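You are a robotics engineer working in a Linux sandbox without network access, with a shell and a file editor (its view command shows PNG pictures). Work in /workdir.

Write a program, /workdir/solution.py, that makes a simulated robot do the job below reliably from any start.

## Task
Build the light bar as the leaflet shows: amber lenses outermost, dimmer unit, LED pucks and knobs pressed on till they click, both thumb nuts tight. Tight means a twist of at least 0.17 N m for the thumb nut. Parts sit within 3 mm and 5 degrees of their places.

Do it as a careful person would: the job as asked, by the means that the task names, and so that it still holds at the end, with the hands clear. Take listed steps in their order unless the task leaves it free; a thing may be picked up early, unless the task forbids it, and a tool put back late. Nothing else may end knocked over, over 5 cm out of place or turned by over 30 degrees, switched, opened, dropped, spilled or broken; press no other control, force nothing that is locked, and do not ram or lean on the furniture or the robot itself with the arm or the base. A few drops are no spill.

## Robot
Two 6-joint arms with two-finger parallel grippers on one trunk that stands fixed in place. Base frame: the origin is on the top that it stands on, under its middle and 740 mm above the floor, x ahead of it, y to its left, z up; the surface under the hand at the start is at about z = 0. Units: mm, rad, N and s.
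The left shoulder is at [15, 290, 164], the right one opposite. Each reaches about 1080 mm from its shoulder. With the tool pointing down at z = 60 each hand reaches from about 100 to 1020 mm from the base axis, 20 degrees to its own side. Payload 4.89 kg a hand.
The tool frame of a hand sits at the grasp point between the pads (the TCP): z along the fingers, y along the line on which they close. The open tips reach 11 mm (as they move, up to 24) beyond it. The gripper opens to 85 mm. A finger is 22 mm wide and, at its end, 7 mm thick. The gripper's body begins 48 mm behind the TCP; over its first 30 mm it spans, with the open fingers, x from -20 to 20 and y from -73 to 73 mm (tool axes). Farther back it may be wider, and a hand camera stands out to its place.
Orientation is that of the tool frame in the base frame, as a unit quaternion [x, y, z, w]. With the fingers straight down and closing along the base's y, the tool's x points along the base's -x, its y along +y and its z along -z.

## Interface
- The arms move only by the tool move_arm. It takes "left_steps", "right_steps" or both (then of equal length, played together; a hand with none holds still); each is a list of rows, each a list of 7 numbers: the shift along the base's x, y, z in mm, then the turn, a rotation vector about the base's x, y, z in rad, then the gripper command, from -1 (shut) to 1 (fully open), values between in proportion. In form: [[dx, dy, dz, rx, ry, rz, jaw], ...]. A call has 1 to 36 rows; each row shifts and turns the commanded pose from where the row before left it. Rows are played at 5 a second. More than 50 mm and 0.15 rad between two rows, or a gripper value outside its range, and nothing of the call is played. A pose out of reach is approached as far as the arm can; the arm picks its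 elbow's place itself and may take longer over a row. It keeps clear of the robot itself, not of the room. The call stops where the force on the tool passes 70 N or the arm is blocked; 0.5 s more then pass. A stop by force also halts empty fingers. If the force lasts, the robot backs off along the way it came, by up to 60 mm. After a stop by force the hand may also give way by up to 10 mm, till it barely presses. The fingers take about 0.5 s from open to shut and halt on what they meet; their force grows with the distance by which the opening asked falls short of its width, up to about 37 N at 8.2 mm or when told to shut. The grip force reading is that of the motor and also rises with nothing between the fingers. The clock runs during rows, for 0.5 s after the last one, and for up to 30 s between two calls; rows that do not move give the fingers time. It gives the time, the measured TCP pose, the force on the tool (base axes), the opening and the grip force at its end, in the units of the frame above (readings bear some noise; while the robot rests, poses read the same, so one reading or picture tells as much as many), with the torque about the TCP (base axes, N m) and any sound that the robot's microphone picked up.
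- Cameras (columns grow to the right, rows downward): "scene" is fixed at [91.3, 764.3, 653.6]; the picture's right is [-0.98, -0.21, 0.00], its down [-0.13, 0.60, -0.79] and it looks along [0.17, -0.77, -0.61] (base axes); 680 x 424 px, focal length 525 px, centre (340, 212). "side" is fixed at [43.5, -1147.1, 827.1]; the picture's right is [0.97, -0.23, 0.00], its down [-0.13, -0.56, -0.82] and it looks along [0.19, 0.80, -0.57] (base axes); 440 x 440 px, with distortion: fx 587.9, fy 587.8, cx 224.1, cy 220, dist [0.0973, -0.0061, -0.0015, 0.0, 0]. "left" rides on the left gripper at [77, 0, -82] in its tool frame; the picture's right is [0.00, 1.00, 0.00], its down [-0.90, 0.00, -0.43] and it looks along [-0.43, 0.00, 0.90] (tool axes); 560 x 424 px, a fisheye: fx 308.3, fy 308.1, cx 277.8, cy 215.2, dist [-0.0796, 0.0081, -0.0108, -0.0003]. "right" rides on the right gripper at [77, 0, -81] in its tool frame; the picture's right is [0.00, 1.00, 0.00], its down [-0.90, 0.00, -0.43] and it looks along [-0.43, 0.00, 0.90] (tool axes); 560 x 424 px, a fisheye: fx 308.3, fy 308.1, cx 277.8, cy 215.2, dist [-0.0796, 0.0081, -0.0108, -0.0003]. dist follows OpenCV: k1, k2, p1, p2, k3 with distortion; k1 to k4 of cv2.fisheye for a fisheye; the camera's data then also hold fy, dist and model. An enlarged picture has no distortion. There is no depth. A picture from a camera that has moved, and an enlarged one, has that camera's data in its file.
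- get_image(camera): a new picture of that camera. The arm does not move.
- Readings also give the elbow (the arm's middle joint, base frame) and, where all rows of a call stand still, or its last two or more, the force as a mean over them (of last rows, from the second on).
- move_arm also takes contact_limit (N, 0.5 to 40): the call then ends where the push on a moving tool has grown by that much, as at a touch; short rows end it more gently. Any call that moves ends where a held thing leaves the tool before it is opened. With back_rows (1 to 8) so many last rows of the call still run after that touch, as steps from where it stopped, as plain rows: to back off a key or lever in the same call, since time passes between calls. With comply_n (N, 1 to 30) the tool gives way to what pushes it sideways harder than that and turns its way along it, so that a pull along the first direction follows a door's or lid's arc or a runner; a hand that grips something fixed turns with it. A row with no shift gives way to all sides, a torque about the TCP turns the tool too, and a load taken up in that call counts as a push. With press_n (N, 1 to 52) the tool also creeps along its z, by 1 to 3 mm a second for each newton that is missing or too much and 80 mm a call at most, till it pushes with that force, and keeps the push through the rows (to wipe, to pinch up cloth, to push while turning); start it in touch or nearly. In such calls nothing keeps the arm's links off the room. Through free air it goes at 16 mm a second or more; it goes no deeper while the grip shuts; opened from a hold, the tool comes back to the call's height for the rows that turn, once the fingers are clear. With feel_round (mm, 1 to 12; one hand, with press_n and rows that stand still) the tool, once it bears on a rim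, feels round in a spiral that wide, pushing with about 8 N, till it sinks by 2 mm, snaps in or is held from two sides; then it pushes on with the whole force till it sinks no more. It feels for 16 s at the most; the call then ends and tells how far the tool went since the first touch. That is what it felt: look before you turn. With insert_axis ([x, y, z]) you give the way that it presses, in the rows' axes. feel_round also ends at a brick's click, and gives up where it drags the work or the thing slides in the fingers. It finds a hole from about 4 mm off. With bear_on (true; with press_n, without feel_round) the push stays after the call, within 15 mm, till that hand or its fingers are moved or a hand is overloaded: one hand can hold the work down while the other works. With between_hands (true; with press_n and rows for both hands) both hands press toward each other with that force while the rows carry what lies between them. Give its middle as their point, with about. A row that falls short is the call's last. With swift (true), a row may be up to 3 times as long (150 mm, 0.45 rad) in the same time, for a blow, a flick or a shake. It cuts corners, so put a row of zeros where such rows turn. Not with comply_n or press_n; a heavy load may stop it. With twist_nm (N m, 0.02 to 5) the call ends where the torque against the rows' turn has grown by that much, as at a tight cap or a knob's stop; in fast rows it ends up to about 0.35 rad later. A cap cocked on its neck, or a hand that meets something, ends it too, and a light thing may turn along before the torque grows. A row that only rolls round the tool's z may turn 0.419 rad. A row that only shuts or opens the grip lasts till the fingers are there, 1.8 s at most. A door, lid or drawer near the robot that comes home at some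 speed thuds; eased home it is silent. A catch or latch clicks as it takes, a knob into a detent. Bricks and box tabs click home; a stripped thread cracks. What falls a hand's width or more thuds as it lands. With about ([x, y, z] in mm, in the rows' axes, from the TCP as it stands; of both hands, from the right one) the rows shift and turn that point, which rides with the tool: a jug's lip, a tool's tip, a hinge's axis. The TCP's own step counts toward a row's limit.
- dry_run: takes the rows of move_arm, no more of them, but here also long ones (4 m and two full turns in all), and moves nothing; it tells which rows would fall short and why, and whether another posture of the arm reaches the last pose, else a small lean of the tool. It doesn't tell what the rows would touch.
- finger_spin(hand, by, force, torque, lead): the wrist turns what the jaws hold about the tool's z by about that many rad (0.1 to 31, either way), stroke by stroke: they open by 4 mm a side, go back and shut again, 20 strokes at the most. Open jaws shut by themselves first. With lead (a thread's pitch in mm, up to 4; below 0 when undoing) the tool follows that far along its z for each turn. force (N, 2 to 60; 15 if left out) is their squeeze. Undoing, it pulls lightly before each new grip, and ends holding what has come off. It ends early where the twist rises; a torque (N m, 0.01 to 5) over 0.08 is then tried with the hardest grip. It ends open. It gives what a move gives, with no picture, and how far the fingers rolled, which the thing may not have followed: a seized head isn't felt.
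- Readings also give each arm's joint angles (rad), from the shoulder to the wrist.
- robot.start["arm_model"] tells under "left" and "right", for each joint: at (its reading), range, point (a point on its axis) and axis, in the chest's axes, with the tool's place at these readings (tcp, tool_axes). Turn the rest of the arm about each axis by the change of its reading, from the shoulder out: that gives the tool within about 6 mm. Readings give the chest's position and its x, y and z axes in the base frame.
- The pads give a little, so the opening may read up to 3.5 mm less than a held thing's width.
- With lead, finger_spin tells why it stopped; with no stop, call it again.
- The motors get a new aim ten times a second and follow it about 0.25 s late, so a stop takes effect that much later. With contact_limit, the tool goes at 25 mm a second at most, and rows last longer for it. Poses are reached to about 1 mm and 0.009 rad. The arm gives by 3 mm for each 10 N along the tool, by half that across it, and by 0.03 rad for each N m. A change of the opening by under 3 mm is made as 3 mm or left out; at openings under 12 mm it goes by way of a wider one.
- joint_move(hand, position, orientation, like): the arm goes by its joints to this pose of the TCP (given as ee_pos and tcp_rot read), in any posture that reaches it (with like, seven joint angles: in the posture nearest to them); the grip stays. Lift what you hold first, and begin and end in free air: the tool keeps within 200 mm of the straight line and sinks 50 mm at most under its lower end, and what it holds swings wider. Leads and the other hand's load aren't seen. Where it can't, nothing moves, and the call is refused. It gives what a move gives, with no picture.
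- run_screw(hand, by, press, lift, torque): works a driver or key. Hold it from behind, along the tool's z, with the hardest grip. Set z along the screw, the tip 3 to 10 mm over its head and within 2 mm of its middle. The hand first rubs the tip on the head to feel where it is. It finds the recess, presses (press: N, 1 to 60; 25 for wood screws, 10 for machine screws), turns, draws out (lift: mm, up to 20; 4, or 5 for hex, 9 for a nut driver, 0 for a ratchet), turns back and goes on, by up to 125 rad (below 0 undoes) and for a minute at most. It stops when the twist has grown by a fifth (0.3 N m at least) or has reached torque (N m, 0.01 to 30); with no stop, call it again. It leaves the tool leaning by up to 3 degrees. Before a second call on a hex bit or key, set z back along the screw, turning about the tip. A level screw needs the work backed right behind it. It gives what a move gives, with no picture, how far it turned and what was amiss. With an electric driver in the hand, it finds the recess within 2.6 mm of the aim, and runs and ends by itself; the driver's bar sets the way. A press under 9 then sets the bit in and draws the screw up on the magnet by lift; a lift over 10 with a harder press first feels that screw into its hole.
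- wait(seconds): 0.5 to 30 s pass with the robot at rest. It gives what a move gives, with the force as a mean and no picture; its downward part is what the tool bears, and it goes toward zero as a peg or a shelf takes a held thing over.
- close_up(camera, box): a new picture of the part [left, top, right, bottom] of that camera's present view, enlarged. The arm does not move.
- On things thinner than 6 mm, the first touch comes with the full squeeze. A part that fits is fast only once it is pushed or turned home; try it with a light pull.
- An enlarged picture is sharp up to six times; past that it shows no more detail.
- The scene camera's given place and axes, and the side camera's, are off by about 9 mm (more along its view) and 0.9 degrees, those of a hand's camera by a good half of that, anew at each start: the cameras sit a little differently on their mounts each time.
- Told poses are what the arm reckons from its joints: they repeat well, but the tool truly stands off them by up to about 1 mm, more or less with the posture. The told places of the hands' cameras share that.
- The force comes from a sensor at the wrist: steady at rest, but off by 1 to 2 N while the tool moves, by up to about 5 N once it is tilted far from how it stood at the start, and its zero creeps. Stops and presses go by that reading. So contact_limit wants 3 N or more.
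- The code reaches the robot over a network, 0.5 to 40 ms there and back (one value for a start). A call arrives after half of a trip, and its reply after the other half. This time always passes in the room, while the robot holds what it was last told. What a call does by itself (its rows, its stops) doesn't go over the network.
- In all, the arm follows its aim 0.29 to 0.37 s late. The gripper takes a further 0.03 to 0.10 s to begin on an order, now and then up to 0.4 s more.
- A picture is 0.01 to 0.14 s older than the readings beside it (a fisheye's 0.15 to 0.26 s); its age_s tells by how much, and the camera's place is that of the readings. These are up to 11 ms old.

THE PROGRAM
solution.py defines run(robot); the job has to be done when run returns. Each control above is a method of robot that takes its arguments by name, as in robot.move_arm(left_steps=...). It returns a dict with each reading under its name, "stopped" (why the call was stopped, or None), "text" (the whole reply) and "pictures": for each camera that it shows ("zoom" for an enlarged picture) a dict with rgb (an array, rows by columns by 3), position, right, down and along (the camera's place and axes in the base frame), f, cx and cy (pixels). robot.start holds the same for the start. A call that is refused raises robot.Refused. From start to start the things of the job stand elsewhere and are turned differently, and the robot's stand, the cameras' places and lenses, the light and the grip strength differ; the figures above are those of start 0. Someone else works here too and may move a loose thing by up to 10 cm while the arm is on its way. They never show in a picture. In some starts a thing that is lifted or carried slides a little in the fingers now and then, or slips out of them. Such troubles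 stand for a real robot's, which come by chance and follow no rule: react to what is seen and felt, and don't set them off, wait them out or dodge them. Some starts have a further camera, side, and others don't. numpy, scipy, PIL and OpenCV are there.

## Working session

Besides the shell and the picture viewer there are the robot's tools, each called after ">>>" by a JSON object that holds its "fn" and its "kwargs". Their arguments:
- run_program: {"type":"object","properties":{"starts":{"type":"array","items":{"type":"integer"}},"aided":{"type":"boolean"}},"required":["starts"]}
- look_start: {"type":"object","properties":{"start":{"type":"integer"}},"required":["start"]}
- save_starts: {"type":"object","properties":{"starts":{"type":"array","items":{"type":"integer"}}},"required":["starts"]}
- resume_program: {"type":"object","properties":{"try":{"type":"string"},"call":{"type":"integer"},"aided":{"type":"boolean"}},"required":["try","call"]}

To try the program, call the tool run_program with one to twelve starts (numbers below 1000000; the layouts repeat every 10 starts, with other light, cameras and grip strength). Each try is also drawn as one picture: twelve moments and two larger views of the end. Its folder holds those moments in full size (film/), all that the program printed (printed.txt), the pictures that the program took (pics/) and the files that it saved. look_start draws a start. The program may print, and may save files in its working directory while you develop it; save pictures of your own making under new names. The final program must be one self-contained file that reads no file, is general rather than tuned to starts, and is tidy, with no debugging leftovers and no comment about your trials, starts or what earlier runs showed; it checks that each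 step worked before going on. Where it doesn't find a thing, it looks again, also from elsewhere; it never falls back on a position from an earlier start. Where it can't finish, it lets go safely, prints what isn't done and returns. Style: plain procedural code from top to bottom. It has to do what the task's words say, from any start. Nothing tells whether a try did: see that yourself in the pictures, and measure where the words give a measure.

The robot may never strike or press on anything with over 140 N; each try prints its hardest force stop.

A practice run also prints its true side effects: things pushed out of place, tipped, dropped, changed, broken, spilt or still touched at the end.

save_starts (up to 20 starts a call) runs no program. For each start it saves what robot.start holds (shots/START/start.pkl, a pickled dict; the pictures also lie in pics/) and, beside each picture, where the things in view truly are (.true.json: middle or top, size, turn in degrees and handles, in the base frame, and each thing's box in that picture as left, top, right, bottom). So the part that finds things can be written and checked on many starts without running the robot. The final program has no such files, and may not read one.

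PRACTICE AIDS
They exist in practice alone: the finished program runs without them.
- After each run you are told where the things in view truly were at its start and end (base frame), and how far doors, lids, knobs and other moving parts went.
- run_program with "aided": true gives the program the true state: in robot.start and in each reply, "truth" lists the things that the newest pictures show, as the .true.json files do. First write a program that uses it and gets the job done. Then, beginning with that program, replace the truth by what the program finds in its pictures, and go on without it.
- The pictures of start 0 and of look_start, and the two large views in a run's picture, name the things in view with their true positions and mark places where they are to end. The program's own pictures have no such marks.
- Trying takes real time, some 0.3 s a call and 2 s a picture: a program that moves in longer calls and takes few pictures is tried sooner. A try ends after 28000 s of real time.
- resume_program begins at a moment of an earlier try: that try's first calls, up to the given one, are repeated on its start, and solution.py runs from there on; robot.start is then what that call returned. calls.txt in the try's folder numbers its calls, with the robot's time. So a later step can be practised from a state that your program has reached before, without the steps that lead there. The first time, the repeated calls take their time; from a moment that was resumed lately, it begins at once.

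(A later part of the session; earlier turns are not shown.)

View /workdir/v/a.png

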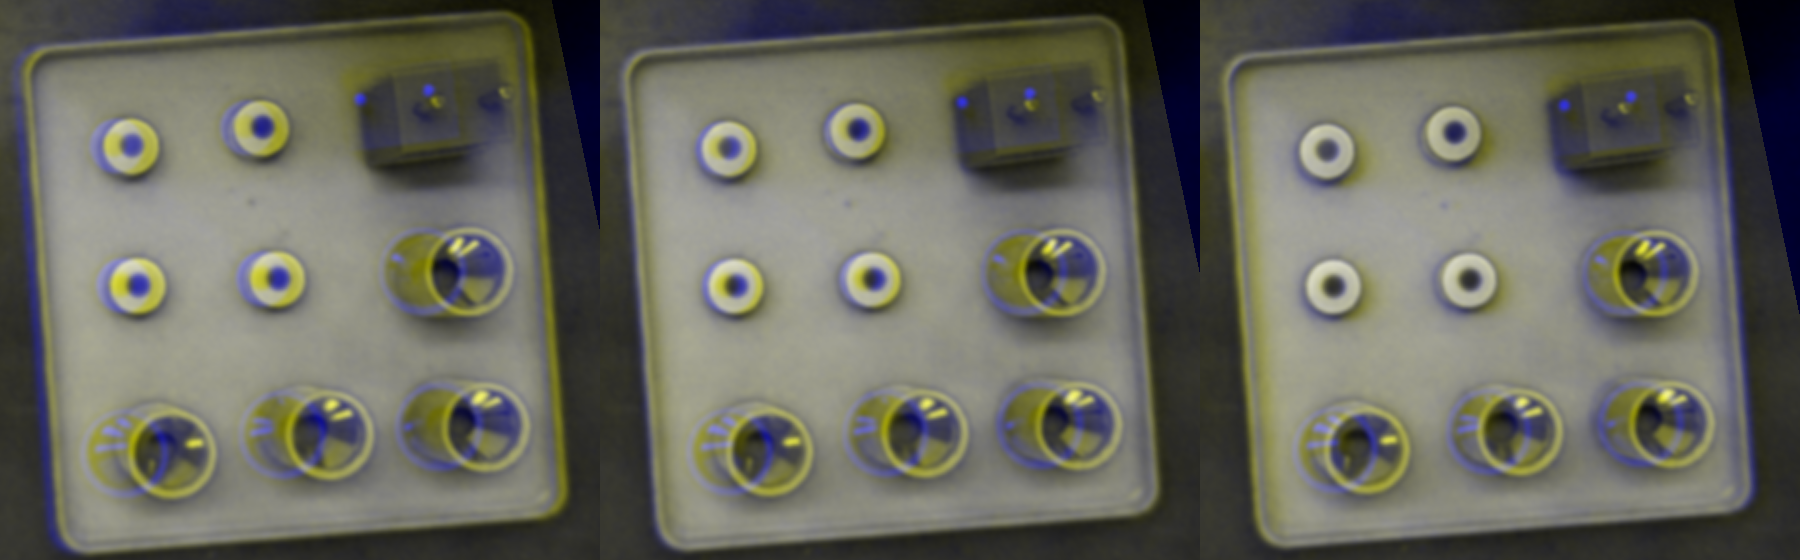

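```bash
cd /workdir && ls && cat build.sh && cat p1_shapes.py
```

```text
__pycache__
build.sh
cal0.pkl
dev.py
explib.py
main.py
meas.py
mont.py
old
p1_shapes.py
p2_vision.py
p3_motion.py
p4_task.py
pics
plot.py
runs
shots
show.py
solution.py
start0
t1.py
t2.py
t3.py
t4.py
t5.py
tlib.py
trace.txt
v
x1.py
#!/bin/bash
# usage: build.sh [final|verbose|quiet] [extra file]
cd /workdir
cat p1_shapes.py p2_vision.py p3_motion.py p4_task.py > main.py
if [ "$1" = final ]; then cp main.py solution.py; else
{ cat main.py; [ -n "$2" ] && cat $2; echo; echo "_VERBOSE = $([ "$1" = verbose ] && echo True || echo False)"; echo "_TRACE = '$(cat trace.txt | tr '\n' ' ')'"; cat dev.py; } > solution.py; fi
python3 -m py_compile solution.py && wc -l main.py
"""Builds the light bar.

Things are found and measured by fitting their edges in the hand cameras'
pictures. Each step is checked by touch, sound and sight before the next one.
Lengths are in mm, angles in rad, poses are 4 x 4 matrices.
"""
from types import SimpleNamespace as Record

import cv2
import numpy as np
from numpy.linalg import inv, norm
from scipy.optimize import least_squares
from scipy.spatial.transform import Rotation

HANDS = ("left", "right")
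DEGREE = np.pi / 180
CARRY_HEIGHT = 95.0
OPEN = 85.0
TRAY_FLOOR = 4.4


# ---------------------------------------------------------------- frames

def frame(place=(0, 0, 0), turn=(0, 0, 0)):
    pose = np.eye(4)
    pose[:3, :3] = cv2.Rodrigues(np.array(turn, float))[0]
    pose[:3, 3] = place
    return pose


def apply(pose, points):
    return np.asarray(points) @ pose[:3, :3].T + pose[:3, 3]


def raised(pose, by):
    return frame((0, 0, by)) @ pose


def turn_of(pose):
    return Rotation.from_matrix(pose[:3, :3]).as_rotvec()


def yaw_of(pose):
    return np.arctan2(-pose[0, 1], pose[1, 1])


def tilt_of(pose):
    return np.arccos(np.clip(pose[2, 2], -1, 1))


def wrapped(angle, period=2 * np.pi):
    return (angle + period / 2) % period - period / 2


def upright(place, yaw=0.0):
    return frame(place, (0, 0, yaw))


def pointing_down(place, yaw, lean=0.0):
    """A tool pose that leans about the line on which the fingers close."""
    return upright(place, yaw) @ frame(turn=(0, np.pi + lean, 0))


# ---------------------------------------------------------------- shapes
# An edge row holds a point, the outward direction, the side from which the edge
# shows, and whether it gets lighter or darker outward (0 for either).

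NEAR, FAR = 1, -1
LIGHTER, DARKER = 1, -1
# A tint is the least and the most green and blue, as shares of red.
RED = ((0.0, 0.0), (0.55, 0.65))
AMBER = ((0.4, 0.0), (0.88, 0.62))
YELLOW = ((0.6, 0.0), (1.12, 0.74))
GREY = ((0.8, 0.65), (1.4, 1.6))


def circle(radius, z, x=0.0, side=0, shade=0):
    count = int(16 + 2 * radius)
    angles = (np.arange(count) + 0.5) * 2 * np.pi / count
    return [(x + radius * c, radius * s, z, c, s, 0, side, shade)
            for c, s in zip(np.cos(angles), np.sin(angles))]


def rectangle(a, b, z, side=0, shade=0):
    rows = []
    for sign in (1, -1):
        rows += [(x, sign * b, z, 0, sign, 0, side, shade)
                 for x in np.linspace(2 - a, a - 2, int(12 + a / 3))]
        rows += [(sign * a, y, z, sign, 0, 0, side, shade)
                 for y in np.linspace(2 - b, b - 2, int(12 + b / 3))]
    return rows


def block(a, b, bottom, top, x=0.0, y=0.0):
    """A solid box of half sizes a and b; with b = 0, a cylinder of radius a."""
    return frame((x, y, (bottom + top) / 2)), (a, b, (top - bottom) / 2)


def shape(edges, solids, face, width=0.0, tips=0.0, is_round=True, tints=()):
    """face: height of the top face; width, tips: where the fingers take it."""
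    edges = np.array(edges, float)
    return Record(edges=edges, solids=solids, face=face, width=width, tips=tips,
                  is_round=is_round, tints=tints, radius=norm(edges[:, :2], axis=1).max(),
                  height=max(pose[2, 3] + size[2] for pose, size in solids))


PLATE = 24.0
RINGS = (104.0, 56.0, -56.0, -104.0)
STUDS = (141.0, -141.0)
SHAFTS = (15.0, -15.0)


def sink_edges():
    rows = rectangle(155.6, 29.75, PLATE, 0, DARKER)
    rows += rectangle(28.5, 21.5, PLATE, NEAR, LIGHTER) + rectangle(28.5, 21.5, PLATE + 5, FAR, LIGHTER)
    rows += rectangle(25.5, 18.5, PLATE, FAR, DARKER) + rectangle(25.5, 18.5, PLATE + 4, NEAR, DARKER)
    for x in RINGS:
        rows += circle(15.9, PLATE, x, NEAR, LIGHTER) + circle(15.9, PLATE + 3, x, FAR, LIGHTER)
    return rows


def cover_edges():
    rows = rectangle(154, 28, 46)
    for places, radius in ((RINGS, 15.5), (SHAFTS, 4.5), (STUDS, 3.75)):
        for x in places:
            rows += circle(radius, 46, x)
    return rows


def lens(tint):
    return shape(circle(19, 12.4, shade=DARKER) + circle(19, 5, side=NEAR),
                 [block(19, 0, 5, 13), block(15, 0, 0, 18)], 12.4, 38, 5.8,
                 tints=[(5, 17, tint), (15, 14, tint)])


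SHAPES = {
    "heat sink": shape(sink_edges(),
                       [block(156, 30, 0, PLATE)] + [block(3, 0, PLATE, 79, x) for x in STUDS],
                       PLATE, is_round=False),
    "dimmer unit": shape(rectangle(25, 18, 38) + rectangle(25, 18, 0, NEAR),
                         [block(25, 18, 0, 38)] + [block(3, 0, 38, 56, x) for x in SHAFTS],
                         38, 36, 14, is_round=False, tints=[(8, 38, GREY)]),
    "LED puck": shape(circle(13, 10, shade=DARKER) + circle(13, 0, side=NEAR) + circle(6, 12.1),
                      [block(13, 0, 0, 10), block(7, 0, 10, 12)], 10, 26, 2,
                      tints=[(3, 12, YELLOW), (10.5, 10, GREY)]),
    "reflector cup": shape(circle(20, 34.5, shade=DARKER) + circle(20, 0, side=NEAR)
                           + circle(17, 33.5, side=NEAR),
                           [block(20, 0, 0, 34.5)], 34.5, 40, 10, tints=[(18.8, 34.5, GREY)]),
    "amber lens": lens(AMBER),
    "opal lens": lens(GREY),
    "spacer sleeve": shape(circle(7, 43, shade=DARKER) + circle(7, 0, side=NEAR)
                           + circle(3.5, 43, shade=LIGHTER),
                           [block(7, 0, 0, 43)], 43, 14, 24, tints=[(5.2, 43, GREY)]),
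    "cover": shape(cover_edges(), [block(154, 28, 0, 46)], 46, 56, 18, is_round=False),
    "thumb nut": shape(circle(12, 10) + circle(3.3, 10, shade=LIGHTER),
                       [block(12, 0, 0, 10)], 10, 24, 2, tints=[(7.5, 10, YELLOW)]),
    "knob": shape(circle(9, 13.5, side=FAR) + circle(9, 0, side=NEAR) + circle(8, 14.5, side=NEAR),
                  [block(9, 0, 0, 14.5)], 14, 18, 3, tints=[(4, 14.5, RED)]),
}
POST = [block(55, 0, 0, 100), block(105, 40, 0, 135)]


def solids_of(things):
    return [(thing.pose @ pose, size) for thing in things for pose, size in SHAPES[thing.kind].solids]


def tip_reach(width):
    """How far the fingertips reach beyond the TCP at an opening."""
    return 24 - 13 * ((width - 14) / 71) ** 2


def gripper_solids(tool, width):
    tip = tip_reach(width)
    parts = [block(20, 73, -80, -48), block(38, 38, -130, -78),
             block(17, 22, -120, -84, x=81), block(14, 30, -122, -82, x=-42)]
    for sign in (1, -1):
        parts += [block(11, 3.5, tip - 38, tip, y=sign * (width / 2 + 3.5)),
                  block(11, 6.5, tip - 38, tip - 7, y=sign * (width / 2 + 6.5)),
                  block(18, 15, -50, tip - 38, y=sign * (width / 2 + 15))]
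    return [(tool @ pose, size) for pose, size in parts]


def points_on(solids):
    """Points spread through box solids, their corners among them."""
    points = []
    for pose, size in solids:
        axes = [np.linspace(-half, half, 2 + int(half / 3.5)) for half in size]
        points.append(apply(pose, np.stack(np.meshgrid(*axes), -1).reshape(-1, 3)))
    return np.vstack(points)


def gap(points, solids):
    """The distance from each point to the nearest solid, below zero inside one."""
    nearest = np.full(len(points), 1000.0)
    for pose, (a, b, half_height) in solids:
        x, y, z = np.abs(pose[:3, :3].T @ (points - pose[:3, 3]).T)
        sideways = np.maximum(x - a, y - b) if b else np.sqrt(x * x + y * y) - a
        nearest = np.minimum(nearest, np.maximum(sideways, z - half_height))
    return nearest
```

```bash
cd /workdir && cat p2_vision.py
```

```text
# ---------------------------------------------------------------- measuring in a picture
# A spread tells how far a pose may be off: along, then about, three axes.

STANDING = np.array([10, 10, 0.7, 0.004, 0.004, 0.1])
UNSURE = np.array([10, 10, 10, 0.02, 0.02, 0.1])
ASKEW = np.array([3, 3, 3, 0.1, 0.1, 0.1])
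GRIPPED = np.array([3, 1, 3, 0.005, 0.1, 0.005])


def project(view, points, camera=None):
    camera = view.camera if camera is None else camera
    local = (points - camera[:3, 3]) @ camera[:3, :3]
    return local[:, :2] / np.maximum(local[:, 2:], 1) * view.f + view.centre


def in_picture(view, points):
    pixels = project(view, points)
    return ((pixels > 5) & (pixels < np.array(view.image.shape[1::-1]) - 6)).all(axis=1)


def pixels_per_mm(view, point):
    return view.f / norm(point - view.camera[:3, 3])


def sample(image, pixels):
    pixels = pixels.astype(np.float32)
    return cv2.remap(image, pixels[..., 0], pixels[..., 1], cv2.INTER_CUBIC,
                     borderMode=cv2.BORDER_REPLICATE)


def in_sight(view, points, solids):
    seen = in_picture(view, points)
    if seen.any():
        rays = view.camera[:3, 3] - points[seen]
        lengths = norm(rays, axis=1, keepdims=True)
        steps = np.minimum(np.arange(2.5, lengths.max(), 3)[:, None, None], lengths - 30) / lengths
        gaps = gap((points[seen] + steps * rays).reshape(-1, 3), solids)
        seen[seen] = gaps.reshape(len(steps), -1).min(axis=0) > 0.8
    return seen


def visible_edges(view, group, others):
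    """The edges of a group of things that the view shows: point, outward, tangent, shade."""
    rows = []
    for thing in group:
        edges = SHAPES[thing.kind].edges
        points = apply(thing.pose, edges[:, :3])
        outward = edges[:, 3:6] @ thing.pose[:3, :3].T
        facing = ((view.camera[:3, 3] - points) * outward).sum(axis=1) * edges[:, 6] >= 0
        blockers = view.gripper + solids_of([t for t in group + others if t is not thing])
        facing[facing] = in_sight(view, points[facing], blockers)
        rows.append(np.c_[points, outward, np.cross(thing.pose[:3, 2], outward), edges[:, 7]][facing])
    return np.vstack(rows)


def match_edges(view, edges, shift, reach):
    """Looks across each edge, by up to reach pixels, for the step in colour that makes it."""
    pixels, outer, ahead = (project(view, apply(shift, edges[:, :3] + 0.01 * offset))
                            for offset in (0, edges[:, 3:6], edges[:, 6:9]))
    along = (ahead - pixels) / norm(ahead - pixels, axis=1, keepdims=True)
    across = along[:, ::-1] * (1, -1)
    across *= np.where((across * (outer - pixels)).sum(axis=1, keepdims=True) < 0, -1, 1)
    offsets = np.arange(-reach - 1, reach + 1.01, 0.5)
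    line = pixels[:, None] + across[:, None] * offsets[:, None]
    profile = np.mean([sample(view.image, line + k * along[:, None]) for k in (-2, -1, 0, 1, 2)], axis=0)
    step = profile[:, 2:] - profile[:, :-2]
    strength = np.where(edges[:, 9:] * step.sum(axis=2) >= 0, norm(step, axis=2), 0)
    before, here, after = strength[:, :-2], strength[:, 1:-1], strength[:, 2:]
    offsets = offsets[2:-2]
    peaks = (here > before) & (here >= after) & (here > view.noise)
    score = peaks * np.sqrt(here) * np.exp(-(offsets / reach) ** 2)
    rows = np.flatnonzero(peaks.any(axis=1))
    best = score[rows].argmax(axis=1)
    a, b, c = before[rows, best], here[rows, best], after[rows, best]
    offset = offsets[best] + 0.25 * (a - c) / (a - 2 * b + c)
    return Record(points=edges[rows, :3], across=across[rows],
                  pixels=pixels[rows] + across[rows] * offset[:, None])


def misfit(view, match, shift, camera=None):
    pixels = project(view, apply(shift, match.points), camera)
    return ((pixels - match.pixels) * match.across).sum(axis=1)


def softened(errors):
    """Errors scaled so that stray ones count for little."""
    return np.sign(errors) * np.sqrt(np.log1p(errors ** 2))


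def nudge(axes, amounts):
    """The shift of the whole space that moves a frame by amounts along and about its own axes."""
    return axes @ frame(amounts[:3], amounts[3:]) @ inv(axes)


def fit(view, group, others, axes, spread, slack):
    """Shifts a group of things as one, from up to slack mm off, onto its edges in the view."""
    edges = visible_edges(view, group, others)
    if len(edges) < 16:
        return None
    if SHAPES[group[0].kind].is_round:
        spread = spread * (1, 1, 1, 1, 1, 0)
    scale = pixels_per_mm(view, edges[:, :3].mean(axis=0))
    finest = max(2.0, 0.4 * scale)
    amounts = np.zeros(6)
    for reach in np.geomspace(max(slack * scale, finest), finest, 4):
        match = match_edges(view, edges, nudge(axes, amounts * spread), reach)
        amounts = least_squares(
            lambda x: np.r_[softened(misfit(view, match, nudge(axes, x * spread)) * 5 / reach), x],
            amounts, method="lm", max_nfev=80).x
    shift = nudge(axes, amounts * spread)
    support = (np.abs(misfit(view, match, shift)) < 0.45 * finest).sum() / len(edges)
    return Record(shift=shift, support=support, count=len(edges), match=match, view=view)


def candidates(view, kind, pose, reach, swing, count):
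    """Likely poses within reach and swing of a pose, by the run of the edges of the top face."""
    model = SHAPES[kind]
    plane = pose @ frame((0, 0, model.face))
    scale = pixels_per_mm(view, plane[:3, 3])
    cell = max(0.4, reach / 220, model.radius / 80, 0.9 / scale)
    span, rim = int(reach / cell), int(model.radius / cell) + 2
    ticks = np.arange(-span - rim, span + rim + 1) * cell
    points = apply(plane, np.stack(np.meshgrid(ticks, ticks, [0]), -1).reshape(-1, 3))
    smooth = cv2.GaussianBlur(view.image, (0, 0), 0.3 * cell * scale)
    flat = sample(smooth, project(view, points).reshape(len(ticks), len(ticks), 2))
    gx, gy = (cv2.Sobel(cv2.GaussianBlur(flat, (0, 0), 0.8), -1, 1 - k, k) / 8 for k in (0, 1))
    field = np.dstack([(gx * gx - gy * gy).sum(axis=2), (2 * gx * gy).sum(axis=2)])
    field /= (gx * gx + gy * gy).sum(axis=2, keepdims=True) + view.noise ** 2
    field *= in_picture(view, points).reshape(len(ticks), len(ticks), 1)
    edges = model.edges[np.abs(model.edges[:, 2] - model.face) < 4.5]
    turns = int(0 if model.is_round else swing * model.radius / (2.5 * cell))
    best = np.zeros((2 * span + 1, 2 * span + 1), np.float32)
    best_yaw = np.zeros_like(best)
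    for yaw in np.arange(-turns, turns + 1) * swing / max(turns, 1):
        template = np.zeros((2 * rim + 1, 2 * rim + 1, 2), np.float32)
        columns, rows = np.rint(apply(upright((0, 0, 0), yaw), edges[:, :3])[:, :2] / cell + rim).astype(int).T
        doubled = 2 * (np.arctan2(edges[:, 4], edges[:, 3]) + yaw)
        np.add.at(template, (rows, columns), np.c_[np.cos(doubled), np.sin(doubled)] / len(edges))
        score = cv2.matchTemplate(field, template, cv2.TM_CCORR)
        best_yaw[score > best] = yaw
        best = np.maximum(best, score)
    poses = []
    while len(poses) < count and best.max() > 0.15:
        row, column = np.unravel_index(best.argmax(), best.shape)
        poses.append(pose @ upright(((column - span) * cell, (row - span) * cell, 0), best_yaw[row, column]))
        cv2.circle(best, (int(column), int(row)), int(6 / cell), 0, -1)
    return poses, cell


def has_colours(view, thing):
    for radius, z, (low, high) in SHAPES[thing.kind].tints:
        points = apply(thing.pose, np.array(circle(radius, z))[:, :3])
        points = points[in_sight(view, points, view.gripper)]
        if len(points):
            colour = np.median(sample(view.image, project(view, points)[None])[0], axis=0) + 1
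            shares = colour[1:] / colour[0]
            if (shares < low).any() or (shares > high).any():
                return False
    return True


def shifted(things, shift):
    return [Record(kind=thing.kind, pose=shift @ thing.pose) for thing in things]


def locate(view, group, others, reach, swing, spread=STANDING, count=3):
    """Where the view shows a group of things, sought by the first of them; the best fit first."""
    lead = group[0]
    poses, cell = candidates(view, lead.kind, lead.pose, reach, swing, count)
    found = []
    for pose in poses:
        jump = pose @ inv(lead.pose)
        moved = shifted(group, jump)
        if not has_colours(view, moved[0]):
            continue
        result = fit(view, moved, others, pose, spread, 2 * cell + 0.4 * spread[2])
        if result and result.support > 0.6:
            result.local = apply(inv(pose), result.match.points)
            result.shift = result.shift @ jump
            result.pose = result.shift @ lead.pose
            found.append(result)
    return sorted(found, key=lambda result: -result.support * result.count)
```

```bash
cd /workdir && cat p3_motion.py
```

```text
# ---------------------------------------------------------------- moving

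def reading(job, hand, name):
    return job.reply[f"{hand}_{name}"]


def tool_pose(job, hand):
    return frame(reading(job, hand, "ee_pos"), Rotation.from_quat(reading(job, hand, "tcp_rot")).as_rotvec())


def rows_through(job, hand, poses, step, turn_step):
    rows, start = [], tool_pose(job, hand)
    for pose in poses:
        change = np.r_[pose[:3, 3] - start[:3, 3], turn_of(pose @ inv(start))]
        count = int(max(norm(change[:3]) / step, norm(change[3:]) / turn_step)) + 1
        rows += [(change / count).tolist() + [job.jaw[hand]]] * count
        start = pose
    return rows


def play(job, hand, rows, **options):
    """Plays rows; True if nothing stopped them."""
    for first in range(0, len(rows), 36):
        job.reply = job.robot.move_arm(**{f"{hand}_steps": rows[first:first + 36]}, **options)
        if job.reply["stopped"]:
            return False
    return True


def move(job, hand, poses, step=30.0, **options):
    return play(job, hand, rows_through(job, hand, poses, step, 0.12), **options)


def stand_still(job, hand, count, **options):
    return play(job, hand, [[0.0] * 6 + [job.jaw[hand]]] * count, **options)


def open_to(job, hand, width):
    job.jaw[hand] = float(np.clip(2 * width / OPEN - 1, -1, 1))
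    stand_still(job, hand, 3)
    return reading(job, hand, "gripper_width")


def bearing(job, hand, pose):
    """The direction from the arm's foot to a pose."""
    x, y = pose[:2, 3] - job.foot[hand]
    return np.arctan2(y, x)


def arc_to(job, hand, goal):
    """Poses on the way round the arm's foot, with the wrist turning inside its range."""
    ends = (tool_pose(job, hand), goal)
    polar = np.array([(norm(end[:2, 3] - job.foot[hand]), bearing(job, hand, end), end[2, 3],
                       wrapped(yaw_of(end) - bearing(job, hand, end))) for end in ends])
    swing = polar[1, 1] + polar[1, 3] - polar[0, 1] - polar[0, 3]
    lean = turn_of(upright((0, 0, 0), -swing) @ goal @ inv(ends[0]))
    poses = []
    for share in np.linspace(0, 1, 7)[1:]:
        radius, angle, z, _ = polar[0] + share * (polar[1] - polar[0])
        pose = upright((0, 0, 0), share * swing) @ frame(turn=share * lean) @ ends[0]
        pose[:3, 3] = (*(job.foot[hand] + radius * np.array([np.cos(angle), np.sin(angle)])), z)
        poses.append(pose)
    return poses


def is_at(job, hand, goal, tolerance):
    return norm(tool_pose(job, hand)[:3, 3] - goal[:3, 3]) < tolerance


def travel(job, hand, goal):
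    return move(job, hand, arc_to(job, hand, goal)) and is_at(job, hand, goal, 5)


def can_reach(job, hand, above, goal):
    """Whether the arm gets to a goal by way of a pose above it, with a little to spare."""
    inward = upright((0, 0, 0), bearing(job, hand, goal))[:3, 0] * -5
    poses = arc_to(job, hand, above) + [goal, frame(inward) @ goal]
    reply = job.robot.dry_run(**{f"{hand}_steps": rows_through(job, hand, poses, 1000, 3)})
    return "would fall short" not in reply["text"]


def align(job, hand, goal):
    """Moves to a goal close by, as exactly as the joints' steps allow."""
    for _ in range(5):
        move(job, hand, [goal])
        tool = tool_pose(job, hand)
        if norm(tool[:2, 3] - goal[:2, 3]) < 0.45 and norm(turn_of(tool @ inv(goal))) < 0.006:
            break
    return is_at(job, hand, goal, 1.5)


def rise(job, hand):
    """Lifts the fingertips, and what they hold, above everything on the table."""
    tool = tool_pose(job, hand)
    lowest = tool[2, 3] - 28
    if job.held and job.held.hand == hand:
        lowest = (tool @ job.held.grip)[2, 3]
    if lowest < CARRY_HEIGHT - 3:
        move(job, hand, [raised(tool, 6)], 3)
        return move(job, hand, [raised(tool, CARRY_HEIGHT - lowest)], 20)
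    return True


def side_of(hand):
    return 1 if hand == "left" else -1


def park(job, hand):
    goal = pointing_down((340, 400 * side_of(hand), 340), 0, 10 * DEGREE)
    if not is_at(job, hand, goal, 10):
        rise(job, hand)
        travel(job, hand, goal)


def make_room(job, hand):
    park(job, HANDS[hand == "left"])


def clearance(job, tool, width, point):
    """The gripper's distance from all things but those at a point."""
    solids = [solid for solid in job.fixed + solids_of(job.bar + job.loose)
              if gap(point[None], [solid])[0] > 1.5]
    return gap(points_on(gripper_solids(tool, width)), solids).min()


def roomiest(job, hand, options, width, point):
    """Of pairs of a tool pose and a cost, the roomy, cheap and reachable pose."""
    ranked = []
    for tool, cost in options:
        room = clearance(job, tool, width, point)
        twist = abs(wrapped(yaw_of(tool) - bearing(job, hand, tool) + 0.25 * side_of(hand)))
        if room > 1.5 and twist < 2.6:
            ranked.append((cost + twist + 0.5 * max(0, 8 - room), tool))
    for _, tool in sorted(ranked, key=lambda entry: entry[0]):
        if can_reach(job, hand, raised(tool, CARRY_HEIGHT - point[2]), tool):
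            return tool
    return None


# ---------------------------------------------------------------- looking

def camera_pose(picture):
    axes = np.c_[picture["right"], picture["down"], picture["along"]]
    return frame(picture["position"], Rotation.from_matrix(axes).as_rotvec())


def take_view(job, hand, point, radius):
    """An enlarged picture of what lies within radius of a point."""
    job.reply = job.robot.wait(seconds=0.5)
    lens_data = job.robot.start["pictures"][hand]
    tool = tool_pose(job, hand)
    x, y, z = apply(inv(tool @ job.camera_in_tool[hand] @ job.mount[hand]), point)
    off_axis = np.arctan2(np.hypot(x, y), z)
    bent = off_axis * (1 + lens_data["dist"][0] * off_axis ** 2)
    middle = np.array([x, y]) / max(np.hypot(x, y), 1e-6) * bent * lens_data["f"]
    half = np.clip(lens_data["f"] * np.arctan(radius / norm((x, y, z))), 47, 170)
    size = np.array(lens_data["rgb"].shape[1::-1])
    middle = np.clip(middle + (lens_data["cx"], lens_data["cy"]), half, size - half)
    box = [int(value) for value in (*(middle - half), *(middle + half))]
    picture = job.robot.close_up(camera=hand, box=box)["pictures"]["zoom"]
    image = cv2.GaussianBlur(picture["rgb"].astype(np.float32), (0, 0), 0.8)
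    told = camera_pose(picture)
    return Record(image=image, told=told, camera=told @ job.mount[hand], f=picture["f"],
                  centre=np.array([picture["cx"], picture["cy"]]) - 0.5,
                  noise=1 + 2 * np.median(norm(np.diff(image, axis=1), axis=2)),
                  gripper=gripper_solids(tool, reading(job, hand, "gripper_width")))


def view_from(job, hand, point, yaw, lean, distance, radius):
    """Aims the hand's camera at a point and takes a view."""
    camera = pointing_down((0, 0, 0), yaw, lean) @ job.camera_in_tool[hand]
    travel(job, hand, pointing_down(point - distance * camera[:3, 2] - camera[:3, 3], yaw, lean))
    return take_view(job, hand, point, radius)


def overview(job, hand, x, y):
    """A wide view of the table round a spot."""
    make_room(job, hand)
    travel(job, hand, pointing_down((x + 70, y, 350), 0, 10 * DEGREE))
    return take_view(job, hand, (x, y, 0), 240)


def find_sink(job):
    for hand, x, y in (("left", 290, 60), ("right", 290, -60), ("left", 350, 250), ("right", 350, -250)):
        guess = Record(kind="heat sink", pose=upright((x, y, 0), np.pi / 2))
        found = locate(overview(job, hand, x, y), [guess], [], 260, np.pi / 2, UNSURE)
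        if found:
            job.bar = [Record(kind="heat sink", pose=upright((*found[0].pose[:2, 3], 0), yaw_of(found[0].pose)))]
            return True
    return False


def calibrate(job, hand):
    """Finds how the camera sits on its mount, from views of the heat sink from several sides."""
    make_room(job, hand)
    sink = job.bar[0]
    results = []
    for twist, lean in ((0, 35), (70, 0), (0, 0), (-70, 0), (-70, 30)):
        yaw = bearing(job, hand, sink.pose) - twist * DEGREE * side_of(hand)
        view = view_from(job, hand, apply(sink.pose, (0, 0, PLATE)), yaw, lean * DEGREE, 250, 120)
        results += locate(view, [sink], [], 30, 0.06, UNSURE)[:1]

    def errors(x):
        pose, mount = sink.pose @ frame(x[:3], x[3:6] / 100), frame(x[6:9], x[9:] / 100)
        return np.concatenate([misfit(r.view, Record(**{**vars(r.match), "points": r.local}),
                                      pose, r.view.told @ mount) for r in results])

    if len(results) < 4:
        return False
    x = np.zeros(12)
    for scale in (10, 2, 0.5):
        x = least_squares(lambda x: np.r_[softened(errors(x) / scale), x / 10], x, method="lm").x
    if np.median(np.abs(errors(x))) > 0.6:
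        return False
    sink.pose = sink.pose @ frame(x[:3], x[3:6] / 100)
    job.mount[hand] = frame(x[6:9], x[9:] / 100)
    return True


def survey(job):
    """Lists the loose parts anew, from wide views of the whole bench."""
    job.loose = []
    found = []
    for hand in HANDS:
        for y in (400 * side_of(hand), 130 * side_of(hand)):
            view = overview(job, hand, 300, y)
            for kind, model in SHAPES.items():
                if kind != "heat sink":
                    guess = Record(kind=kind, pose=upright((300, y, 0 if kind == "cover" else TRAY_FLOOR), np.pi / 2))
                    results = locate(view, [guess], job.bar, 240, np.pi / 2, count=10 if model.is_round else 2)
                    found += [(result.support * result.count, kind, result.pose) for result in results]
    for _, kind, pose in sorted(found, key=lambda entry: -entry[0]):
        if gap(apply(pose, [(0, 0, 5)]), solids_of(job.bar + job.loose))[0] > 5:
            job.loose.append(Record(kind=kind, pose=upright(pose[:3, 3], yaw_of(pose))))


def held_things(job):
    if not job.held:
        return []
    return [Record(kind=job.held.kind, pose=tool_pose(job, job.held.hand) @ job.held.grip)]


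def look_at_bar(job, hand, point, extra=()):
    """Measures anew where the bar stands; gives the view, or None if the bar isn't there."""
    view = take_view(job, hand, point, 85)
    others = job.loose + held_things(job) + list(extra)
    result = fit(view, job.bar, others, upright(point), STANDING, 2.5)
    if not result or result.support < 0.6:
        return None
    job.bar = shifted(job.bar, result.shift)
    return view


def look_at_held(job):
    """Measures anew how the part sits in the fingers; False if it isn't seen there."""
    held = job.held
    model = SHAPES[held.kind]
    part = held_things(job)[0]
    if held.kind == "cover":
        middle, radius = apply(tool_pose(job, held.hand), (45, 0, -5)), 65
    else:
        middle, radius = apply(part.pose, (0, 0, model.face / 2)), np.hypot(model.radius, model.face / 2) + 6
    view = take_view(job, held.hand, middle, radius)
    tool = tool_pose(job, held.hand)
    part = held_things(job)[0]
    axes = part.pose @ upright((0, 0, model.tips + 7), yaw_of(inv(part.pose) @ tool))
    result = fit(view, [part], [], axes, GRIPPED, 1.5)
    if not result or result.support < 0.6:
        return False
    held.grip = inv(tool) @ result.shift @ part.pose
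    return True
```

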